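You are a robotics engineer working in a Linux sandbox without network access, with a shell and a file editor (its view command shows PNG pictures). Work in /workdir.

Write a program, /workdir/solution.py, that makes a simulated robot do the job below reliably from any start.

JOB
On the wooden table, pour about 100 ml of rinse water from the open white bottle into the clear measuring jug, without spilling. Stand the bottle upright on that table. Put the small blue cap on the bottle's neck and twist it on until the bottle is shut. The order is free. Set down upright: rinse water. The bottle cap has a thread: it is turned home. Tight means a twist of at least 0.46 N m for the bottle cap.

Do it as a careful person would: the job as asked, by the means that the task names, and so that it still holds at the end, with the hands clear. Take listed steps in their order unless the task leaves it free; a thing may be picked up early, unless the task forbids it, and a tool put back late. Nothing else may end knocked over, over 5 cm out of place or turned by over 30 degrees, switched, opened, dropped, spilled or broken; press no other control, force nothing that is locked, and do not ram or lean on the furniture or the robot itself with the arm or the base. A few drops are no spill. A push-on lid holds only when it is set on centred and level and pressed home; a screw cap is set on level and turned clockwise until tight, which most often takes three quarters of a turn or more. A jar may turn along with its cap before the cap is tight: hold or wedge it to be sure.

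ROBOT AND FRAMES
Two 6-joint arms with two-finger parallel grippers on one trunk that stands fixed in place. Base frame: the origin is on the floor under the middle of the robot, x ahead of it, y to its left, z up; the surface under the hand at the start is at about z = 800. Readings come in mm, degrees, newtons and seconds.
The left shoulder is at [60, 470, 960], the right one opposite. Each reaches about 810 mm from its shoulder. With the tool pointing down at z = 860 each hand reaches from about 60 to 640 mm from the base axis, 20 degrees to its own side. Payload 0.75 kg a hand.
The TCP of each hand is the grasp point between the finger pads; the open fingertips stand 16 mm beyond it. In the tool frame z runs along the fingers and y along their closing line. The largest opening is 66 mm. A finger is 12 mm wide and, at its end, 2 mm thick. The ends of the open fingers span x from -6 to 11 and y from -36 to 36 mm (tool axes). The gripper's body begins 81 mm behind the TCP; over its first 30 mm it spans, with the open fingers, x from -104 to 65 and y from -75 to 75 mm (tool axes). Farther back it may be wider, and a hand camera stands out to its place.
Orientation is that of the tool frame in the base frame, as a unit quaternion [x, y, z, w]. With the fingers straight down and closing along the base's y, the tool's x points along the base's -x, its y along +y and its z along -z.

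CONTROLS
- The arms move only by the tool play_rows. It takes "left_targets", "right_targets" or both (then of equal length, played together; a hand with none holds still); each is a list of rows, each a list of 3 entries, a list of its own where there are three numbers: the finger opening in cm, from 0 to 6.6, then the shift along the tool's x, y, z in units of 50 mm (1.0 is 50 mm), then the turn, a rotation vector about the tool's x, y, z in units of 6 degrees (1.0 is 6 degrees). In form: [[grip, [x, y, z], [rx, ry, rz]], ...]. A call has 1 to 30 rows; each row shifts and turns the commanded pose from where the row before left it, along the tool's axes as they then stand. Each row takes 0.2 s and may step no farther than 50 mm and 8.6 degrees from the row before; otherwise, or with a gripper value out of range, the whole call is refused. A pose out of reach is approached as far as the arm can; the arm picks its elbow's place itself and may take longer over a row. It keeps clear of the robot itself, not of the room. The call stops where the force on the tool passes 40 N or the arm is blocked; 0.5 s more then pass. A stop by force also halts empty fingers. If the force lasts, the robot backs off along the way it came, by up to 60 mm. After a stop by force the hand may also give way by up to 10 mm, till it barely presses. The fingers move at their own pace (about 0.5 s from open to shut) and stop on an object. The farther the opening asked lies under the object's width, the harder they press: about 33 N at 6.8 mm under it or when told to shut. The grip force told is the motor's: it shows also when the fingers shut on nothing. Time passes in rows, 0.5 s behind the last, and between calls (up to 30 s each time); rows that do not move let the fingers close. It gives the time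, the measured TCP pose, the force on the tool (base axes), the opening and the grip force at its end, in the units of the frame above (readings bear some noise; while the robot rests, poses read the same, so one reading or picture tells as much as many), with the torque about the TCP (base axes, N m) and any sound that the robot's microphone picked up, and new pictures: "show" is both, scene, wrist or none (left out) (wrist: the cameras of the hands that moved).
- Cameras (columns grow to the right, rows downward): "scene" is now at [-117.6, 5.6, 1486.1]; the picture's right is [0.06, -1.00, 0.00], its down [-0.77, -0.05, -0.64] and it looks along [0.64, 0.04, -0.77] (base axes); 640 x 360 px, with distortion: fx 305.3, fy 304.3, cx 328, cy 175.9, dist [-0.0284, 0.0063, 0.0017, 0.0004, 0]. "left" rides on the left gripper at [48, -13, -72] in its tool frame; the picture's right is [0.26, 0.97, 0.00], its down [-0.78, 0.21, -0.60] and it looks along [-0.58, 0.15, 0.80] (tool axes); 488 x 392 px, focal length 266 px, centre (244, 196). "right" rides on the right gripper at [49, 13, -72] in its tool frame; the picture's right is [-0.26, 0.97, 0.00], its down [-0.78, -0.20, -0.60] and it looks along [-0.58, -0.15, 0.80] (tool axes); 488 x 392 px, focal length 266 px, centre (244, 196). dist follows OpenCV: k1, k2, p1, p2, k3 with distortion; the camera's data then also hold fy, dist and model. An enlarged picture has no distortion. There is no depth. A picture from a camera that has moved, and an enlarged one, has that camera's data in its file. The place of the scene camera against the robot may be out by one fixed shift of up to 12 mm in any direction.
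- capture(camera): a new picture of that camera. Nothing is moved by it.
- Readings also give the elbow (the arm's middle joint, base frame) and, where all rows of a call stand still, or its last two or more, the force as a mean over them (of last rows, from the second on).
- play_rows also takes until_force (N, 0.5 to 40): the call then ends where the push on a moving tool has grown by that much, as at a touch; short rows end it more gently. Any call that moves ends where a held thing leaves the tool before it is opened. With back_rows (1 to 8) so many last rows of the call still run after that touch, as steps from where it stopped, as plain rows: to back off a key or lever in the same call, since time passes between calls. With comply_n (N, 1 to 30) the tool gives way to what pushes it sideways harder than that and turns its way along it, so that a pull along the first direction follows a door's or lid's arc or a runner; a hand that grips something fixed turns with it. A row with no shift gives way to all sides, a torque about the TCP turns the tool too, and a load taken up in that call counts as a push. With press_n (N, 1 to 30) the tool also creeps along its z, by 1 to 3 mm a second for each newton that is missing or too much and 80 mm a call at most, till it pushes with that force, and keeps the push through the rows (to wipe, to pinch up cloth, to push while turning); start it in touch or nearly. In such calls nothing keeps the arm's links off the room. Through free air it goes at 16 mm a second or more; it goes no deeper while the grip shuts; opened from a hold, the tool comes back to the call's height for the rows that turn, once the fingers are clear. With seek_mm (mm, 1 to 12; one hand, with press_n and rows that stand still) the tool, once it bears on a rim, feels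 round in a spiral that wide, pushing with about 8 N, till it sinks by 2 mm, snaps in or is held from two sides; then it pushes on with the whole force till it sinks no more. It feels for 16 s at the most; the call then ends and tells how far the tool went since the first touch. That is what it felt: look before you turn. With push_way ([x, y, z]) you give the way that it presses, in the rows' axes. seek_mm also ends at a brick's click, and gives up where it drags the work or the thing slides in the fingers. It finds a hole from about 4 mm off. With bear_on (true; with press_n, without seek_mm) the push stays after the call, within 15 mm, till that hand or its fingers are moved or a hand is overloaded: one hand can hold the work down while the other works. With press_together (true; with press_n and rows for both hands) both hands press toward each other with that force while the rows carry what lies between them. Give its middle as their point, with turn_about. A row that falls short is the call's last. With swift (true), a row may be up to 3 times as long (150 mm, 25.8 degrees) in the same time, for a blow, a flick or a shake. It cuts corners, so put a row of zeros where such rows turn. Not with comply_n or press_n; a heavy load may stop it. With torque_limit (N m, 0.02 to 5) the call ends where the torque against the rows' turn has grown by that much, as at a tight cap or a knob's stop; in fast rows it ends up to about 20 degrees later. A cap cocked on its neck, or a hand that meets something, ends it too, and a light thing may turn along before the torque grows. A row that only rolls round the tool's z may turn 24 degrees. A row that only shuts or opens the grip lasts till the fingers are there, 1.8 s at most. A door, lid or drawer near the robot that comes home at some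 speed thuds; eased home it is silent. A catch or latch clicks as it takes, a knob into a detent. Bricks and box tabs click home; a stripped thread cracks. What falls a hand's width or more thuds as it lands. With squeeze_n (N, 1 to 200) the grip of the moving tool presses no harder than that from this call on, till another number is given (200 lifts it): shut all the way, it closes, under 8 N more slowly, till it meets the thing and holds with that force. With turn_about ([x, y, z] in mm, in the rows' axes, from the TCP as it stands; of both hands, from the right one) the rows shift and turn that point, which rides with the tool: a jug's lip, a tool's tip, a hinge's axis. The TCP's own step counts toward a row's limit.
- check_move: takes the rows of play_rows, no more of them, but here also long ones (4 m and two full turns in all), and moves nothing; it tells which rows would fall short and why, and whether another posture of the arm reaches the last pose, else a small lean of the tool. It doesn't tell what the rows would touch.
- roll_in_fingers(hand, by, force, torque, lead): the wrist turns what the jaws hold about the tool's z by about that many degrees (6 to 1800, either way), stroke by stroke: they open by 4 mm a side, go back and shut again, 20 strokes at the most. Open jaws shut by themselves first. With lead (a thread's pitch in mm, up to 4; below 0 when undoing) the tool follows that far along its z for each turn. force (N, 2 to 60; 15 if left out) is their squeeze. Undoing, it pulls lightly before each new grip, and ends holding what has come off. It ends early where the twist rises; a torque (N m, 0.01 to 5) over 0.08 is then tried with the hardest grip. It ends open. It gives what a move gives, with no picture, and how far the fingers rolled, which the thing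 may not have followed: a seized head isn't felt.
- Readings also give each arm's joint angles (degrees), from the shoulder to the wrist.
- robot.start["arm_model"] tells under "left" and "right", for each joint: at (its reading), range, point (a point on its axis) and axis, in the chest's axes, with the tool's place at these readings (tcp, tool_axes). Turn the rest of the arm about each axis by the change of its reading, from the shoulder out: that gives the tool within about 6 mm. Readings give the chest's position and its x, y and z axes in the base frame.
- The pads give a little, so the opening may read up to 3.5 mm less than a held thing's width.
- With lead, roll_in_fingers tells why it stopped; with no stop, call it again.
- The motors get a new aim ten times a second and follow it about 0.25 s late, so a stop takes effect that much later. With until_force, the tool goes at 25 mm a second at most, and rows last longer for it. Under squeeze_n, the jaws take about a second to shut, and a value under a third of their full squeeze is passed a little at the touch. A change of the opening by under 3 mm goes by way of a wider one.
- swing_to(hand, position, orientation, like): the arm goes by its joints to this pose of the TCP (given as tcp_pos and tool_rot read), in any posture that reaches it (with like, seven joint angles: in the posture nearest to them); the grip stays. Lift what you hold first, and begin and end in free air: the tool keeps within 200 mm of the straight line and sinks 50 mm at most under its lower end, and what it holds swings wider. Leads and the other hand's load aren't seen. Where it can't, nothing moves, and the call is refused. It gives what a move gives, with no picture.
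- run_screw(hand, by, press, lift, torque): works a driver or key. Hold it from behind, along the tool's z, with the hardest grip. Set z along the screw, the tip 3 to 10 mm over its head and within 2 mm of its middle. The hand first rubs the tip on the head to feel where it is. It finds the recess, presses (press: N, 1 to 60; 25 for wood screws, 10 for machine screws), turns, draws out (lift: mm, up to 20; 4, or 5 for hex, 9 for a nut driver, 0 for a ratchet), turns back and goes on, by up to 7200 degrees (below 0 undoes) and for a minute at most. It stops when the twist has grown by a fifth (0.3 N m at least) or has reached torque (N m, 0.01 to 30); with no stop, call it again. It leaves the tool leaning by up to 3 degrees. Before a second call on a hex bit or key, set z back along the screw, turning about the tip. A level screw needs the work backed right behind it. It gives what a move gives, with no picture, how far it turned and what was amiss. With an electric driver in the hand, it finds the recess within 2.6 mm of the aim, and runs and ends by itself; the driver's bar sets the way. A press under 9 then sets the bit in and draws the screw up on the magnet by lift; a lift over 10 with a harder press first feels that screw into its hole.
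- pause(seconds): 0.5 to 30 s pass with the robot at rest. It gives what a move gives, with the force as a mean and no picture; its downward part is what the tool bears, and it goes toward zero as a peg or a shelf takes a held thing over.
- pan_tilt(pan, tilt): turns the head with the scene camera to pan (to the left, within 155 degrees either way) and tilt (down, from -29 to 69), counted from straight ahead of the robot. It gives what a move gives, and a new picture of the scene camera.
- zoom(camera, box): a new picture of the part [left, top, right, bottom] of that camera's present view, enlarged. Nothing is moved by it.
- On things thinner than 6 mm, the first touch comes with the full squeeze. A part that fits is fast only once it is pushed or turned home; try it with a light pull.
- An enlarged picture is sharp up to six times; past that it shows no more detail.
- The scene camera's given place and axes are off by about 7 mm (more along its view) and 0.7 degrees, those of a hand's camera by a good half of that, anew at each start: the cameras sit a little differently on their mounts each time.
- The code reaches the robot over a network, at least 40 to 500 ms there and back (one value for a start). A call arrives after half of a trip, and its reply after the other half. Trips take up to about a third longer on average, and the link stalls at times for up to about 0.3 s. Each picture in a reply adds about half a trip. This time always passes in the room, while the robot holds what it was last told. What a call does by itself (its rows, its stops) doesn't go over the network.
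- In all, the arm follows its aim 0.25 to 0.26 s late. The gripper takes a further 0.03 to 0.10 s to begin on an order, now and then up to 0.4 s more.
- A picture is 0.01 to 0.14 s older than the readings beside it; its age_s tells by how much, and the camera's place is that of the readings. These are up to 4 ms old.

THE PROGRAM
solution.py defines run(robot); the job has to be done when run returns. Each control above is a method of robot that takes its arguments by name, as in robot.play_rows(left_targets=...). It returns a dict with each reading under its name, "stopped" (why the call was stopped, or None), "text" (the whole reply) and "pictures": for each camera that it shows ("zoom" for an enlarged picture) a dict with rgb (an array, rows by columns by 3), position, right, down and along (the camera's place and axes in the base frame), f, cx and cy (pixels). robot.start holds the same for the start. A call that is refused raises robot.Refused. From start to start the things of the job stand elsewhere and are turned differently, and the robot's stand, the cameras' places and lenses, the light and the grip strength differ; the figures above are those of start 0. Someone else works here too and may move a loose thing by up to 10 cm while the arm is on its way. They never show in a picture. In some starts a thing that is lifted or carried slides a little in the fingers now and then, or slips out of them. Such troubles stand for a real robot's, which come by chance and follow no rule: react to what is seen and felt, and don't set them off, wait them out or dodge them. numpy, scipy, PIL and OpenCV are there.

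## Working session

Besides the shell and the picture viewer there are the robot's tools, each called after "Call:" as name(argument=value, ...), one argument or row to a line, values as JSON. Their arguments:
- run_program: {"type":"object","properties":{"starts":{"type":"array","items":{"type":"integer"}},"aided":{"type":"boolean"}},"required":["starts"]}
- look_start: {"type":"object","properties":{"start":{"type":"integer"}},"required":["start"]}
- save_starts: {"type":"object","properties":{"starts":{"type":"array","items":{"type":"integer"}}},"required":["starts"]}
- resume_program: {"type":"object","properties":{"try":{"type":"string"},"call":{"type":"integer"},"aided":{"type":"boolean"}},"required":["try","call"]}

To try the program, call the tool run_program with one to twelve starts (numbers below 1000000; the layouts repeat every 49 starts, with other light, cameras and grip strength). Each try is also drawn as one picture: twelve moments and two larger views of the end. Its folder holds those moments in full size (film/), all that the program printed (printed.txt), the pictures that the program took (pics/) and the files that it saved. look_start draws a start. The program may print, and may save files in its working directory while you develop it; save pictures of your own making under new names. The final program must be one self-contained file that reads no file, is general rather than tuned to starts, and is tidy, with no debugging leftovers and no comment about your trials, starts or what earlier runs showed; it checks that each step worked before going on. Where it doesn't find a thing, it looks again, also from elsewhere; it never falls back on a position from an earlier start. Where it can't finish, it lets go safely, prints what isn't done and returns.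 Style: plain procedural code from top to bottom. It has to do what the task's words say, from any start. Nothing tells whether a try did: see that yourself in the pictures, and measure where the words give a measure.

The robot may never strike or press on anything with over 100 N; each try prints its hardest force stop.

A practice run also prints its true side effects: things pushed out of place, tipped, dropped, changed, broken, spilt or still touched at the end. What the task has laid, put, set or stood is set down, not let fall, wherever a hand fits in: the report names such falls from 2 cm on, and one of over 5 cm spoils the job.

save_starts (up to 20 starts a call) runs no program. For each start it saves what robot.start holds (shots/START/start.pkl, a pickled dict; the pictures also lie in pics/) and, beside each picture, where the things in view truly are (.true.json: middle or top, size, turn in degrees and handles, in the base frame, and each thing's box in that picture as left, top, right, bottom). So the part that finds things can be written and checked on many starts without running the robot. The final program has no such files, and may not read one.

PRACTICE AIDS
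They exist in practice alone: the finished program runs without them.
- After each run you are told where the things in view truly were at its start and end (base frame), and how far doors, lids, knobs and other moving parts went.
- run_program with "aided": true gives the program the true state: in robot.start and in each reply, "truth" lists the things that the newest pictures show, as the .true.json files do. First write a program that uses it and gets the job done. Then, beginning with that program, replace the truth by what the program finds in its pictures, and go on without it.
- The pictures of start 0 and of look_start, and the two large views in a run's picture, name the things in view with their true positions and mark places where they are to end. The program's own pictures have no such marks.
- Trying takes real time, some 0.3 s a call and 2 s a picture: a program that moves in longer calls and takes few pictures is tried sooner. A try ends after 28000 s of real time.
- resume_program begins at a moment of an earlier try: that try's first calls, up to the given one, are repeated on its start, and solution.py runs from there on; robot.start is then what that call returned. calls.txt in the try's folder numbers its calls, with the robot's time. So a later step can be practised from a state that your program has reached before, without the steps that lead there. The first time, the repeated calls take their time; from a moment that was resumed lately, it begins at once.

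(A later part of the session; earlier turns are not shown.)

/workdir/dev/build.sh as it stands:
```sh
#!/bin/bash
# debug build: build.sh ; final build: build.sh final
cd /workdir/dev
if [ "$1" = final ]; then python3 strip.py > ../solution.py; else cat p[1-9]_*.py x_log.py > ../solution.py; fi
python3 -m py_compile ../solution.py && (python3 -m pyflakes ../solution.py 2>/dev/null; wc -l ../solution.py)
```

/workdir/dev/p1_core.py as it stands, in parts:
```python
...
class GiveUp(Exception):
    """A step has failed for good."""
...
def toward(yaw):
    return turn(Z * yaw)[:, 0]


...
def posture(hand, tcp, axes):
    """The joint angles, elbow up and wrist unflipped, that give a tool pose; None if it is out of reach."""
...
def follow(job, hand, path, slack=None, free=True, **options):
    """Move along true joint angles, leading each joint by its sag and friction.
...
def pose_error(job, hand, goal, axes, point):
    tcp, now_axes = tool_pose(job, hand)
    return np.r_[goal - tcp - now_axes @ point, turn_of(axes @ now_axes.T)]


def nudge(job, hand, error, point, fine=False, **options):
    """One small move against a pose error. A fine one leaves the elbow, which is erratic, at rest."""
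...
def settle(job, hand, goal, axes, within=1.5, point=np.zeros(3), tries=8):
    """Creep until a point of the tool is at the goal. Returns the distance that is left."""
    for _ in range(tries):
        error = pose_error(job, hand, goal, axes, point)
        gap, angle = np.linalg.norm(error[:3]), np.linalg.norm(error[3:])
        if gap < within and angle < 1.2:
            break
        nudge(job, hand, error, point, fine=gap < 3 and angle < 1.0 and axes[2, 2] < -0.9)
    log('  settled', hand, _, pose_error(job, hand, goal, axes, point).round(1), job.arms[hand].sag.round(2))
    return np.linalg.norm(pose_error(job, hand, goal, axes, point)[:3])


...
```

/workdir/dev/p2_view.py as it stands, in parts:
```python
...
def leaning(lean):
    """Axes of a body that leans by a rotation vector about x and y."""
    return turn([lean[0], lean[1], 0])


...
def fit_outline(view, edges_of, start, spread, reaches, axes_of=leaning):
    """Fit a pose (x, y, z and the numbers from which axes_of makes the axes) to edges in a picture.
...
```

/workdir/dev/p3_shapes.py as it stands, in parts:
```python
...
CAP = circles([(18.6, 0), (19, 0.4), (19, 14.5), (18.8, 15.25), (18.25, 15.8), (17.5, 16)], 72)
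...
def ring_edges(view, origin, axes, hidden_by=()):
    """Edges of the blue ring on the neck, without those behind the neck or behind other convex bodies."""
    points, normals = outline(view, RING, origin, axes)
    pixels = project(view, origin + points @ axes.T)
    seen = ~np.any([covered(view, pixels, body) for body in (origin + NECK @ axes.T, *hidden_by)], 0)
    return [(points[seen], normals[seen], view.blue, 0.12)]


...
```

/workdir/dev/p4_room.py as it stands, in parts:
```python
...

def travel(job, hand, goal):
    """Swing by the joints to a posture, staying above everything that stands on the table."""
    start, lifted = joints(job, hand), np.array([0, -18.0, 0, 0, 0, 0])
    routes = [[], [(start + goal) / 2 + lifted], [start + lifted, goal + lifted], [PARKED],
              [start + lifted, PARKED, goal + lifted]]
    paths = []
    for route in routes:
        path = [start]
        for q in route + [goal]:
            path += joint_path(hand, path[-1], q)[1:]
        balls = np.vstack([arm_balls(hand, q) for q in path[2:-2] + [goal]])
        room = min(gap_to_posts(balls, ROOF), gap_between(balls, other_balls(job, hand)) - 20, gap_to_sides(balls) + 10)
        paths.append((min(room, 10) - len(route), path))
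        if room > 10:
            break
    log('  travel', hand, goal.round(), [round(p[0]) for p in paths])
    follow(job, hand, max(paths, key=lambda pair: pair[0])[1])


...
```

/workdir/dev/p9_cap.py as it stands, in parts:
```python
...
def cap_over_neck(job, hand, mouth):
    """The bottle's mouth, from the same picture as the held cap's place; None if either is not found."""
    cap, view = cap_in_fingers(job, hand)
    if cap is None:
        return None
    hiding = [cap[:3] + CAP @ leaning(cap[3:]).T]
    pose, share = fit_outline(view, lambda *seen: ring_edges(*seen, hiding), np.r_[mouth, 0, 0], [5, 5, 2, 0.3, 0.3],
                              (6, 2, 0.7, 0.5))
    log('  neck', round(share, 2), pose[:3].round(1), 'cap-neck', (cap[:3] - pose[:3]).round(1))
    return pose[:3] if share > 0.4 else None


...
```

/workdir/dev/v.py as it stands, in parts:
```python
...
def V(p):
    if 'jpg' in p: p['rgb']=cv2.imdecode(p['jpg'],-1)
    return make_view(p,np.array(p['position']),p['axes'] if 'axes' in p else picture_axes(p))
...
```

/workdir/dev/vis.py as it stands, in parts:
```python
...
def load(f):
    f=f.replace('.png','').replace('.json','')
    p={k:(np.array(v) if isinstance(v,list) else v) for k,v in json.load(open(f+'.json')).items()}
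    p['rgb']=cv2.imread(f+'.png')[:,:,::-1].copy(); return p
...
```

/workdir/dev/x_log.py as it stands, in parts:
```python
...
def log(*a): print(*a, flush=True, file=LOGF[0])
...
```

```bash
cd /workdir; for s in 83 84 75 86 52 56; do echo == $s; sed -n '/cap gripped/,$p' runs/061_start$s/log.txt | grep -e TEST -e lift -e 'seated?' -e twisted -e STOP -e deeper -e DROP -e 'cap gripped' -e SOUND | sed 's/array//g' | awk '/^  lift/{printf " [%s %s %s %s]",$2,$3,$4,$5; next}{printf "\n%s",$0}' | cut -c1-220; echo; done
```

```text
== 83

cap gripped 36.1 236.0
seated? (([-1.2,  0.2, -8.7]), ([-0.3, -0.2])) 261.2
TEST lift after turning 0 [5 0.3 0.0 0.5] [10 1.1 0.0 1.1] [15 7.4 0.0 7.4]
TEST lifted False
twisted 0.8832668681893565 262.0

== 84

cap gripped 36.1 332.0
seated? (([-0.2, -1. , -8.1]), ([-1.3,  0.6])) 356.9
TEST lift after turning 0 [5 6.9 -0.3 0.6] [10 11.6 -0.3 0.6] [15 17.1 -0.3 0.6] [20 22.0 -0.3 0.6] [25 25.9 -0.3 0.5]
TEST lifted True
cap gripped 35.8 486.0
seated? (([-1.1,  0.1, -8.1]), ([-1.2,  0.2])) 511.3
deeper [362.95294275 134.84501966 976.35125056  -1.31588629   0.91045587]
TEST lift after turning 0 [5 4.0 0.0 0.1] [10 7.9 0.0 0.2] [15 14.2 0.0 0.1] [20 18.6 0.0 0.1] [25 25.1 0.0 0.1]
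TEST lifted True
seated? (([-1.4, -0.3, -8.5]), ([-1. ,  1.2])) 550.1
TEST lift after turning 3 [5 0.1 0.0 0.1] [10 1.1 0.0 1.1] [15 5.9 0.0 5.8]
TEST lifted False
deeper [357.86653953 137.40178472 976.42469775  -0.80382507   0.94502454]
twisted 0.9202253788428565 267.0

== 75

cap gripped 35.7 214.0
seated? (([ 0. , -0.2, -9.2]), ([-0.2,  0.9])) 241.7
TEST lift after turning 0 [5 4.4 0.0 0.1] [10 9.7 0.0 0.1] [15 16.5 0.0 0.0] [20 20.2 0.0 0.0] [25 24.9 0.0 0.0]
TEST lifted True
seated? (([-0.4, -0.5, -9.2]), ([-0.2,  0.9])) 259.8
TEST lift after turning 3 [5 0.5 0.1 0.3] [10 3.6 0.1 3.2]
TEST lifted False
twisted 0.8522247559381465 267.0

== 86

cap gripped 35.7 260.2
seated? (([-0.2, -0.2, -9.1]), ([-0.4,  0.8])) 282.2
TEST lift after turning 0 [5 2.6 0.0 -0.1] [10 7.9 0.0 -0.2] [15 12.4 0.0 -0.2] [20 17.1 0.0 -0.2] [25 24.2 0.0 -0.2]
TEST lifted True
seated? (([ 0.1,  0.1, -8.5]), ([-0.2,  0.7])) 304.3
TEST lift after turning 3 [5 0.4 0.0 0.4] [10 2.3 0.0 2.4] [15 7.2 0.0 7.2]
TEST lifted False
twisted 0.915135424440625 262.0

== 52

cap gripped 35.8 260.8
seated? (([-0.6, -0.2, -9.4]), ([-0.6,  1. ])) 290.2
TEST lift after turning 0 [5 2.8 0.0 -0.0] [10 7.9 0.0 -0.0] [15 15.0 0.0 -0.0] [20 19.3 0.0 -0.0] [25 24.1 0.0 -0.0]
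TEST lifted True
cap gripped 35.7 393.6
seated? (([-0.3, -0.1, -9.4]), ([-0.7,  1. ])) 425.3
TEST lift after turning 0 [5 3.0 0.0 -0.0] [10 8.0 0.0 -0.0] [15 15.6 0.0 -0.0] [20 18.6 0.0 -0.1] [25 23.9 0.0 -0.1]
TEST lifted True
seated? (([-0.6,  0. , -9.4]), ([-0.8,  0.7])) 449.0
TEST lift after turning 3 [5 0.2 0.0 0.4] [10 2.2 0.0 2.2] [15 5.9 0.0 5.8]
TEST lifted False
deeper [321.22013401  97.57084085 976.74133194  -0.37570268   1.29180188]
twisted 0.7987014918501706 257.0

== 56

cap gripped 36.4 240.4
seated? (([-0.9, -0.1, -9.3]), ([0.3, 1.1])) 264.1
TEST lift after turning 0 [5 1.6 0.0 0.2] [10 9.2 0.0 0.2] [15 14.5 0.0 0.2] [20 20.3 0.0 0.2] [25 23.6 0.0 0.2]
TEST lifted True
seated? (([-0.8,  0.7, -8.7]), ([0.4, 0.7])) 283.2
TEST lift after turning 3 [5 0.2 0.0 0.2] [10 0.6 0.0 0.3] [15 6.7 0.0 6.7]
TEST lifted False
twisted 0.8315505656204814 267.0
```

```bash
cd /workdir; for s in 84 52; do echo == $s; grep -m1 -A22 "TEST lifted True" runs/061_start$s/log.txt | cut -c1-200; done; grep -h "cap in hand" runs/061*/log.txt | awk '{print $4}' | sort -n | head -8 | tr '\n' ' '; echo;  grep -h "  neck" runs/0[56]*/log.txt | awk '{print $2}' | sort -n | head -20 | tr '\n' ' '
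```

```text
== 84
TEST lifted True
  cap in hand 0.76 [-0.2  1.3 21.4] lean [-0.4  1.5] pivot [-1.6 -0.2] 36.1 364.0
  settled left 1 [-0.2 -0.3 -0.1  0.1  0.1 -0.1] [ 0.19 -0.19 -0.12 -0.13  0.27 -0.04]
  cap in hand 0.61 [ 0.1  1.3 21.3] lean [6.4 4. ] pivot [-1.4  0.4] 36.1 367.3
  neck 0.0 [360.3 138.9 983.7] cap-neck [ 10.6 -14.7  15.9]
  travel left [35. 13. 76. -0. 92. 99.] [10]
  settled left 1 [-1.3 -0.4 -0.6 -0.1  0.2 -0.1] [-0.04 -0.94  1.04 -0.45 -0.67  0.26]
  travel left [  0. -12.  80.   0. 100.   0.] [10]
  travel right [  0. -12.  80.   0. 100.   0.] [10]
  confirm bottle scene 0.95 [368.9 129.9 800. ]
  confirm jug scene 0.99 [ 441.1 -267.3  800. ]
  confirm cap scene 0.3 [477.1 180.7 800. ]
  travel left [ 91.  -2. 107. -54.  86. -75.] [10]
  confirm cap left 0.62 [473.1 177.9 800. ]
  travel left [  0. -12.  80.   0. 100.   0.] [10]
cap plan namespace(ease=1, hold=namespace(ease=0.8197841172099529, place=array([368.86812155, 129.93007713, 800.        ]), yaw=42.758769546060826), grip=namespace(ease=0.42719516656889167, hand='left
  travel right [  73.   23.   85. -117.   34.  -58.] [10]
  confirm jug scene 0.26 [ 455.2 -276.9  800. ]
  confirm cap scene 0.22 [476.6 180.8 800. ]
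  confirm cap right 0.54 [478.2 183.  800. ]
  sight bottle right 0.88 [369.9 130.6 988.9] [1.1 0.7 0.6]
  settled right 2 [ 0.6 -0.2  1.8  0.  -0.1  0. ] [ 0.09 -1.27  0.15 -0.12  0.33  0.2 ]
  sight bottle right 0.91 [368.9 130.  987.9] [-1.1 -0.6 -1. ]
== 52
TEST lifted True
  cap in hand 0.74 [ 0.1  0.6 18.6] lean [0.2 1.2] pivot [-1.   0.1] 35.8 298.9
  settled left 3 [-0.5 -0.2 -2.   0.2 -0.   0.1] [ 0.01 -0.74 -0.09 -0.26  0.22 -0.01]
  cap in hand 0.71 [-0.1  0.6 18.8] lean [7.6 2.6] pivot [-0.8 -0.2] 35.8 305.1
  neck 0.0 [332.3  89.6 985.2] cap-neck [ 1.  -8.2 16.5]
  travel left [ 35.  11.  78.  -0.  91. 150.] [10]
  settled left 1 [-0.5 -1.3  0.9  0.1 -0.  -0.7] [ 0.08 -0.76  0.26 -0.72 -0.    0.01]
  travel left [  0. -12.  80.   0. 100.   0.] [10]
  travel right [  0. -12.  80.   0. 100.   0.] [10]
  confirm bottle scene 0.97 [329.   85.7 800. ]
  confirm jug scene 0.94 [ 444.9 -259.9  800. ]
  confirm cap scene 0.94 [467.8 179.3 800. ]
cap plan namespace(ease=1, hold=namespace(ease=1.0, place=array([328.99811934,  85.6512425 , 800.        ]), yaw=24.167761693249048), grip=namespace(ease=0.9257890238432097, hand='left', yaw=114.52253
  travel right [  84.   23.   84. -100.   61.  -71.] [10]
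  confirm jug scene 0.93 [ 444.9 -259.9  800. ]
  confirm cap scene 0.0 [467.8 179.3 800. ]
  confirm cap right 0.96 [468.9 183.3 800. ]
  sight bottle right 0.98 [329.5  86.6 988.6] [0.5 1.  0.3]
  settled right 0 [-0.4  0.8 -0.5  0.  -0.3 -0.4] [ 0.04 -0.37 -0.01  0.05  0.05  0.08]
  sight bottle right 0.95 [328.3  86.3 988.2] [-1.2 -0.3 -0.4]
  settled right 0 [-0.8 -0.4  0.5 -0.  -0.1  0. ] [ 0.12 -0.6   0.25 -0.03  0.18  0.07]
  sight bottle right 1.0 [328.5  86.4 988.2] [ 0.2  0.1 -0. ]
  settled right 1 [ 0.3 -0.2 -0.7  0.2  0.3 -0.2] [ 0.09 -0.48  0.16  0.25  0.18  0.3 ]
0.57 0.59 0.59 0.6 0.6 0.61 0.61 0.62 
0.0 0.0 0.0 0.87 0.89 0.89 0.9 0.91 0.91 0.91 0.91 0.92 0.92 0.92 0.92 0.92 0.92 0.93 0.93 0.94 
```

```bash
cd /workdir; for s in 84 52; do echo == $s; sed -n '/cap plan/,/TEST lifted/p' runs/061_start$s/log.txt | grep -e neck -e "bottle" -e holding | head -14| cut -c1-200; done; for f in runs/0[56]*/log.txt; do grep -m1 "  neck" $f; done | sed 's/[][]/ /g' | awk '{printf "%.1f\n", sqrt($7*$7+$8*$8)}' | sort -n | awk '{a[NR]=$0} END{print NR; for(i=1;i<=NR;i+=6) printf "%s ", a[i]; print "top"; for(i=NR-8;i<=NR;i++) printf "%s ", a[i]}'
```

```text
== 84
  sight bottle right 0.97 [370.4 123.7 987.3] [ 0.4 -1.6 -0.7]
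  sight bottle right 0.89 [370.  125.3 988.1] [-0.4  1.6  0.8]
  sight bottle right 1.0 [370.  125.6 988.3] [-0.   0.3  0.2]
holding right 52.9 4.8 1.2
holding right 53.0 7.9 1.1 312.6
  confirm bottle scene 0.57 [371.9 126.7 800. ]
  neck 0.97 [367.2 130.8 984.3] cap-neck [ 4.9 -7.  15.8]
  neck 1.0 [367.1 130.7 984.7] cap-neck [ 0.5 -1.5  4.5]
  neck 0.98 [367.  130.7 984.4] cap-neck [ 0.7 -1.5  4.8]
  sight bottle right 0.88 [369.9 130.6 988.9] [1.1 0.7 0.6]
  sight bottle right 0.91 [368.9 130.  987.9] [-1.1 -0.6 -1. ]
  sight bottle right 1.0 [368.7 130.  988.4] [-0.1 -0.   0.5]
holding right 56.7 6.5 -0.4
holding right 56.8 6.6 -0.1 465.3
== 52
  sight bottle right 0.91 [331.9  81.1 987.4] [0.8 1.5 1.1]
  sight bottle right 0.98 [330.4  80.5 987.8] [-1.5 -0.6  0.4]
  sight bottle right 1.0 [330.4  80.4 988.3] [-0.  -0.1  0.5]
holding right 58.0 9.6 0.1
holding right 57.7 9.3 0.2 242.8
  confirm bottle scene 0.72 [332.5  82.4 800. ]
  neck 1.0 [329.   89.1 985.8] cap-neck [ 4.5 -9.  11.9]
  neck 0.92 [328.9  88.9 986. ] cap-neck [ 0.5 -0.3  4.9]
  neck 0.89 [328.8  88.9 986.2] cap-neck [ 0.5 -2.4  4.8]
  sight bottle right 0.98 [329.5  86.6 988.6] [0.5 1.  0.3]
  sight bottle right 0.95 [328.3  86.3 988.2] [-1.2 -0.3 -0.4]
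  sight bottle right 1.0 [328.5  86.4 988.2] [ 0.2  0.1 -0. ]
holding right 57.4 8.9 0.9
holding right 57.2 9.1 0.8 375.6
66
0.4 1.0 1.4 1.9 2.3 2.5 3.0 3.3 4.0 5.2 7.0 top
5.8 6.0 6.8 7.0 8.2 8.5 9.1 9.3 10.1 
```

```bash
cd /workdir/dev; cat > t65.py <<'EOF'
from v import *
import re
tot={}
rng=np.random.default_rng(0)
for d in sorted(glob.glob('/workdir/runs/0[56]*_start*'))[::-1][:int(sys.argv[1])]:
    if not os.path.exists(d+'/log.txt') or not os.path.exists(d+'/log.pkl'): continue
    L=open(d+'/log.txt').read().split('\n')
    ks=[k for k in pickle.load(open(d+'/log.pkl','rb')) if k[0]=='cap' and len(k)==5]
    n=-1; case=None
    for l in L:
        if l.startswith('  cap in hand'): n+=1
        if l.startswith('  neck'):
            x=[float(a) for a in re.findall(r'-?\d+\.\d*',l)]
            if x[0]>.8: case=(ks[n],np.array(x[1:4])); break
    if not case: continue
    (_,hand,p,cap,_),ref=case; view=V(p)
    hiding=[cap[:3]+CAP@leaning(cap[3:]).T]
    E=lambda *s: ring_edges(*s,hiding)
    for r in (8,13):
        for a in rng.uniform(0,90)+np.arange(0,360,90):
            g=np.r_[ref+toward(a)*r+Z*rng.uniform(-2,4),0,0]
            for name,f in dict(A=lambda: fit_outline(view,E,g,[5,5,2,.3,.3],(6,2,.7,.5)),
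                 B=lambda: fit_outline(view,E,g,[10,10,2,.3,.3],(14,6,2,.7,.5)),
                 C=lambda: fit_outline(view,E,g,[10,10,1,.3,.3],(16,12,6,2,.7,.5))).items():
                pose,sh=f(); e=np.linalg.norm(pose[:3]-ref)
                tot.setdefault((r,name),[]).append((sh>.4 and e<2.5, sh>.4 and e>=2.5, e if sh>.4 else np.nan))
for k,vv in sorted(tot.items()): a=np.array(vv,float); print(k,len(a),a[:,:2].sum(0),np.nanpercentile(a[:,2],[50,95,100]).round(1))
EOF
time OMP_NUM_THREADS=1 python3 t65.py 40
```

```text
(8, 'A') 160 [127.   0.] [0.1 0.3 0.6]
(8, 'B') 160 [157.   0.] [0.1 0.3 0.5]
(8, 'C') 160 [158.   0.] [0.2 0.7 1.3]
(13, 'A') 160 [8. 0.] [0.2 0.2 0.2]
(13, 'B') 160 [121.   0.] [0.1 0.2 0.6]
(13, 'C') 160 [127.   0.] [0.2 0.6 1.3]
real	1m3.498s
user	1m1.662s
sys	0m0.621s
```

```bash
cd /workdir/dev; sed -e 's/if x\[0\]>.8: case=(ks\[n\],np.array(x\[1:4\])); break/if x[0]>.8: case=(ks[n],np.array(x[1:4]))/' -e 's/for r in (8,13)/for r in (0.5,3)/' -e 's/Z\*rng.uniform(-2,4)/Z*rng.uniform(-1,1)/' t65.py > t66.py; time OMP_NUM_THREADS=1 python3 t66.py 60
```

```text
(0.5, 'A') 236 [236.   0.] [0.1 0.1 0.2]
(0.5, 'B') 236 [236.   0.] [0.1 0.1 0.2]
(0.5, 'C') 236 [236.   0.] [0.1 0.2 0.3]
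(3, 'A') 236 [236.   0.] [0.1 0.1 0.2]
(3, 'B') 236 [236.   0.] [0.1 0.1 0.3]
(3, 'C') 236 [236.   0.] [0.1 0.2 0.3]
real	1m7.834s
user	1m6.943s
sys	0m0.582s
```

```bash
cd /workdir/dev; python3 - <<'EOF'
def sub(f, a, b):
    s=open(f).read(); assert s.count(a)==1,(f,a,s.count(a)); open(f,'w').write(s.replace(a,b))
sub('p9_cap.py','''    pose, share = fit_outline(view, lambda *seen: ring_edges(*seen, hiding), np.r_[mouth, 0, 0], [5, 5, 2, 0.3, 0.3],
                              (6, 2, 0.7, 0.5))''','''    pose, share = fit_outline(view, partial(ring_edges, hidden_by=hiding), np.r_[mouth, 0, 0], [10, 10, 2, 0.3, 0.3],
                              (14, 6, 2, 0.7, 0.5))''')
sub('p1_core.py','''    """Creep until a point of the tool is at the goal. Returns the distance that is left."""''','''    """Creep until a point of the tool is at the goal, or until the arm is stopped."""''')
sub('p1_core.py','''        nudge(job, hand, error, point, fine=gap < 3 and angle < 1.0 and axes[2, 2] < -0.9)
''','''        if nudge(job, hand, error, point, fine=gap < 3 and angle < 1.0 and axes[2, 2] < -0.9):
            break
''')
sub('p1_core.py','''    return np.linalg.norm(pose_error(job, hand, goal, axes, point)[:3])
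''','')
sub('p4_room.py','''def travel(job, hand, goal):
    """Swing by the joints to a posture, staying above everything that stands on the table."""''','''def high_path(job, hand, goal):
    """Joint angles that lead to a posture, above everything that stands on the table."""''')
sub('p4_room.py','''    follow(job, hand, max(paths, key=lambda pair: pair[0])[1])
''','''    return max(paths, key=lambda pair: pair[0])[1]


def travel(job, hand, goal):
    """Swing by the joints to a posture. One stop may be the joints' friction; a second one ends the job."""
    if all(follow(job, hand, high_path(job, hand, goal)) for _ in range(2)):
        raise GiveUp(f"the {hand} arm was blocked")
''')
EOF
grep -n "settle(" p*.py | grep -v "def settle" | grep "=\s*settle\|if settle\|return settle"; ./build.sh final; awk 'length>120{print FILENAME": "FNR": "length}' ../solution.py; ./build.sh; python3 mock.py 0 0 30 | tail -2; python3 mock.py 2 3 4 | tail -2
```

```text
1767 ../solution.py
1846 ../solution.py
0 Done: about 99 ml are poured, the bottle stands upright and  | t 203 calls 100 cpu 7 gap 19 jug grips 1 1 []
30 Done: about 99 ml are poured, the bottle stands upright and  | t 269 calls 127 cpu 9 gap 15 jug grips 3 1 []
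3 Done: about 100 ml are poured, the bottle stands upright and | t 290 calls 132 cpu 10 gap 19 jug grips 3 1 ['slide bottle', 'slide bottle', 'slide bottle']
4 Done: about 99 ml are poured, the bottle stands upright and  | t 196 calls 98 cpu 7 gap 20 jug grips 1 1 ['slide bottle']
```

Call:
run_program(
  starts=[88,89,90,91,92,93,94,95,96,97,98,99],
)

```text
start 88: the program ran to its end; ended at 521 s after 313 calls; force stops 0; side effects: none; picture: runs/062_start88/film.png
truly, at the start (base frame, mm): rinse water bottle middle [413.0, -25.0, 894.0], turned 46.0 degrees; measuring jug middle [444.0, -278.0, 872.0], turned -155.0 degrees; ring stand top [900.0, 50.0, 800.0], turned -90.0 degrees
truly, at the end (base frame, mm): rinse water bottle middle [319.0, 81.0, 894.0], turned 80.0 degrees; measuring jug middle [444.0, -278.0, 872.0], turned -155.0 degrees; ring stand top [900.0, 50.0, 800.0], turned -90.0 degrees; bottle cap middle [319.0, 81.0, 984.0], turned 2.0 degrees
Done: about 102 ml are poured, the bottle stands upright and its cap is tight.
cpu 54 wall 993 calls 313

start 89: the program ran to its end; ended at 384 s after 245 calls; force stops 0; side effects: none; picture: runs/062_start89/film.png
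truly, at the start (base frame, mm): rinse water bottle middle [373.0, 29.0, 894.0], turned -43.0 degrees; measuring jug middle [340.0, -205.0, 872.0], turned -78.0 degrees; ring stand top [900.0, 100.0, 800.0], turned -90.0 degrees; bottle cap middle [470.0, 230.0, 808.0], turned -90.0 degrees
truly, at the end (base frame, mm): rinse water bottle middle [323.0, 78.0, 894.0], turned -35.0 degrees; measuring jug middle [340.0, -205.0, 872.0], turned -78.0 degrees; ring stand top [900.0, 100.0, 800.0], turned -90.0 degrees; bottle cap middle [323.0, 78.0, 984.0], turned -4.0 degrees
Done: about 104 ml are poured, the bottle stands upright and its cap is tight.
cpu 44 wall 829 calls 245

start 90: the program ran to its end; ended at 543 s after 310 calls; force stops 0; side effects: none; picture: runs/062_start90/film.png
truly, at the start (base frame, mm): rinse water bottle middle [660.0, 74.0, 894.0], turned 166.0 degrees; measuring jug middle [422.0, -148.0, 872.0], turned -137.0 degrees; ring stand top [950.0, 100.0, 800.0], turned -90.0 degrees; bottle cap middle [520.0, 230.0, 808.0], turned -90.0 degrees
truly, at the end (base frame, mm): rinse water bottle middle [372.0, 124.0, 894.0], turned 163.0 degrees; measuring jug middle [422.0, -148.0, 872.0], turned -137.0 degrees; ring stand top [950.0, 100.0, 800.0], turned -90.0 degrees; bottle cap middle [372.0, 124.0, 984.0], turned -3.0 degrees
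Done: about 104 ml are poured, the bottle stands upright and its cap is tight.
cpu 53 wall 968 calls 310

start 91: the program ran to its end; ended at 2380 s after 1420 calls; force stops 0; side effects: none; picture: runs/062_start91/film.png
truly, at the start (base frame, mm): rinse water bottle middle [646.0, 172.0, 894.0], turned 129.0 degrees; measuring jug middle [586.0, -246.0, 872.0], turned -64.0 degrees; ring stand top [950.0, 50.0, 800.0], turned -90.0 degrees; bottle cap middle [520.0, 180.0, 808.0], turned -90.0 degrees
truly, at the end (base frame, mm): rinse water bottle middle [382.0, 138.0, 894.0], turned 136.0 degrees; measuring jug middle [586.0, -246.0, 872.0], turned -63.0 degrees; ring stand top [950.0, 50.0, 800.0], turned -90.0 degrees; bottle cap middle [382.0, 138.0, 984.0], turned 111.0 degrees
Done: about 98 ml are poured, the bottle stands upright and its cap is tight.
cpu 194 wall 2982 calls 1420

start 92: the program ran to its end; ended at 388 s after 230 calls; force stops 0; side effects: none; picture: runs/062_start92/film.png
truly, at the start (base frame, mm): rinse water bottle middle [418.0, 82.0, 894.0], turned 137.0 degrees; measuring jug middle [425.0, -93.0, 872.0], turned 140.0 degrees; ring stand top [950.0, 150.0, 800.0], turned -90.0 degrees
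truly, at the end (base frame, mm): rinse water bottle middle [427.0, 148.0, 894.0], turned 140.0 degrees; measuring jug middle [425.0, -93.0, 872.0], turned 141.0 degrees; ring stand top [950.0, 150.0, 800.0], turned -90.0 degrees; bottle cap middle [427.0, 148.0, 984.0], turned 3.0 degrees
Done: about 100 ml are poured, the bottle stands upright and its cap is tight.
cpu 44 wall 819 calls 230

start 93: the program ran to its end; ended at 388 s after 236 calls; force stops 0; side effects: none; picture: runs/062_start93/film.png
truly, at the start (base frame, mm): rinse water bottle middle [270.0, 174.0, 894.0], turned -86.0 degrees; measuring jug middle [399.0, -179.0, 872.0], turned -88.0 degrees; ring stand top [850.0, 50.0, 800.0], turned -90.0 degrees; bottle cap middle [420.0, 180.0, 808.0], turned -90.0 degrees
truly, at the end (base frame, mm): rinse water bottle middle [279.0, 47.0, 894.0], turned -129.0 degrees; measuring jug middle [399.0, -179.0, 872.0], turned -87.0 degrees; ring stand top [850.0, 50.0, 800.0], turned -90.0 degrees
Done: about 101 ml are poured, the bottle stands upright and its cap is tight.
cpu 39 wall 740 calls 236

start 94: the program ran to its end; ended at 486 s after 299 calls; force stops 0; side effects: none; picture: runs/062_start94/film.png
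truly, at the start (base frame, mm): rinse water bottle middle [656.0, 124.0, 894.0], turned -95.0 degrees; measuring jug middle [534.0, -212.0, 872.0], turned -6.0 degrees; ring stand top [950.0, 50.0, 800.0], turned -90.0 degrees; bottle cap middle [520.0, 180.0, 808.0], turned -90.0 degrees
truly, at the end (base frame, mm): rinse water bottle middle [371.0, 124.0, 894.0], turned -84.0 degrees; measuring jug middle [534.0, -212.0, 872.0], turned -6.0 degrees; ring stand top [950.0, 50.0, 800.0], turned -90.0 degrees; bottle cap middle [371.0, 124.0, 984.0], turned -24.0 degrees
Done: about 106 ml are poured, the bottle stands upright and its cap is tight.
cpu 48 wall 969 calls 299

start 95: the program ran to its end; ended at 450 s after 285 calls; force stops 0; side effects: none; picture: runs/062_start95/film.png
truly, at the start (base frame, mm): rinse water bottle middle [617.0, 166.0, 894.0], turned 89.0 degrees; measuring jug middle [433.0, -148.0, 872.0], turned -22.0 degrees; ring stand top [850.0, 150.0, 800.0], turned -90.0 degrees; bottle cap middle [420.0, 280.0, 808.0], turned -90.0 degrees
truly, at the end (base frame, mm): rinse water bottle middle [388.0, 123.0, 894.0], turned 62.0 degrees; measuring jug middle [433.0, -148.0, 872.0], turned -21.0 degrees; ring stand top [850.0, 150.0, 800.0], turned -90.0 degrees; bottle cap middle [388.0, 123.0, 984.0], turned -10.0 degrees
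Done: about 98 ml are poured, the bottle stands upright and its cap is tight.
cpu 47 wall 899 calls 285

start 96: the program ran to its end; ended at 536 s after 292 calls; force stops 0; side effects: none; picture: runs/062_start96/film.png
truly, at the start (base frame, mm): rinse water bottle middle [541.0, -72.0, 894.0], turned -111.0 degrees; measuring jug middle [332.0, -161.0, 872.0], turned 159.0 degrees; ring stand top [850.0, 50.0, 800.0], turned -90.0 degrees; bottle cap middle [420.0, 180.0, 808.0], turned -90.0 degrees
truly, at the end (base frame, mm): rinse water bottle middle [317.0, 80.0, 894.0], turned -149.0 degrees; measuring jug middle [332.0, -161.0, 872.0], turned 159.0 degrees; ring stand top [850.0, 50.0, 800.0], turned -90.0 degrees; bottle cap middle [317.0, 80.0, 984.0], turned -4.0 degrees
Done: about 103 ml are poured, the bottle stands upright and its cap is tight.
cpu 64 wall 1004 calls 292

start 97: the program ran to its end; ended at 501 s after 324 calls; force stops 0; side effects: none; picture: runs/062_start97/film.png
truly, at the start (base frame, mm): rinse water bottle middle [584.0, 28.0, 894.0], turned 10.0 degrees; measuring jug middle [582.0, -121.0, 872.0], turned 178.0 degrees; ring stand top [1000.0, 50.0, 800.0], turned -90.0 degrees
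truly, at the end (base frame, mm): rinse water bottle middle [414.0, 163.0, 894.0], turned 12.0 degrees; measuring jug middle [582.0, -121.0, 872.0], turned 178.0 degrees; ring stand top [1000.0, 50.0, 800.0], turned -90.0 degrees; bottle cap middle [414.0, 163.0, 984.0], turned 1.0 degrees
Done: about 107 ml are poured, the bottle stands upright and its cap is tight.
cpu 49 wall 917 calls 324

start 98: the program ran to its end; ended at 500 s after 273 calls; force stops 0; side effects: none; picture: runs/062_start98/film.png
truly, at the start (base frame, mm): rinse water bottle middle [464.0, 37.0, 894.0], turned -25.0 degrees; measuring jug middle [719.0, -170.0, 872.0], turned -81.0 degrees; ring stand top [850.0, 50.0, 800.0], turned -90.0 degrees; bottle cap middle [420.0, 180.0, 808.0], turned -90.0 degrees
truly, at the end (base frame, mm): rinse water bottle middle [317.0, 85.0, 894.0], turned -33.0 degrees; measuring jug middle [719.0, -170.0, 872.0], turned -81.0 degrees; ring stand top [850.0, 50.0, 800.0], turned -90.0 degrees; bottle cap middle [317.0, 85.0, 984.0], turned -3.0 degrees
Done: about 104 ml are poured, the bottle stands upright and its cap is tight.
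cpu 62 wall 957 calls 273

start 99: the program ran to its end; ended at 634 s after 400 calls; force stops 0; side effects: none; picture: runs/062_start99/film.png
truly, at the start (base frame, mm): rinse water bottle middle [568.0, 61.0, 894.0], turned 11.0 degrees; measuring jug middle [705.0, -197.0, 872.0], turned 45.0 degrees; ring stand top [900.0, 50.0, 800.0], turned -90.0 degrees; bottle cap middle [470.0, 180.0, 808.0], turned -90.0 degrees
truly, at the end (base frame, mm): rinse water bottle middle [364.0, 126.0, 894.0], turned 15.0 degrees; measuring jug middle [705.0, -197.0, 872.0], turned 45.0 degrees; ring stand top [900.0, 50.0, 800.0], turned -90.0 degrees; bottle cap middle [364.0, 126.0, 984.0], turned 46.0 degrees
Done: about 97 ml are poured, the bottle stands upright and its cap is tight.
cpu 75 wall 1086 calls 400
```

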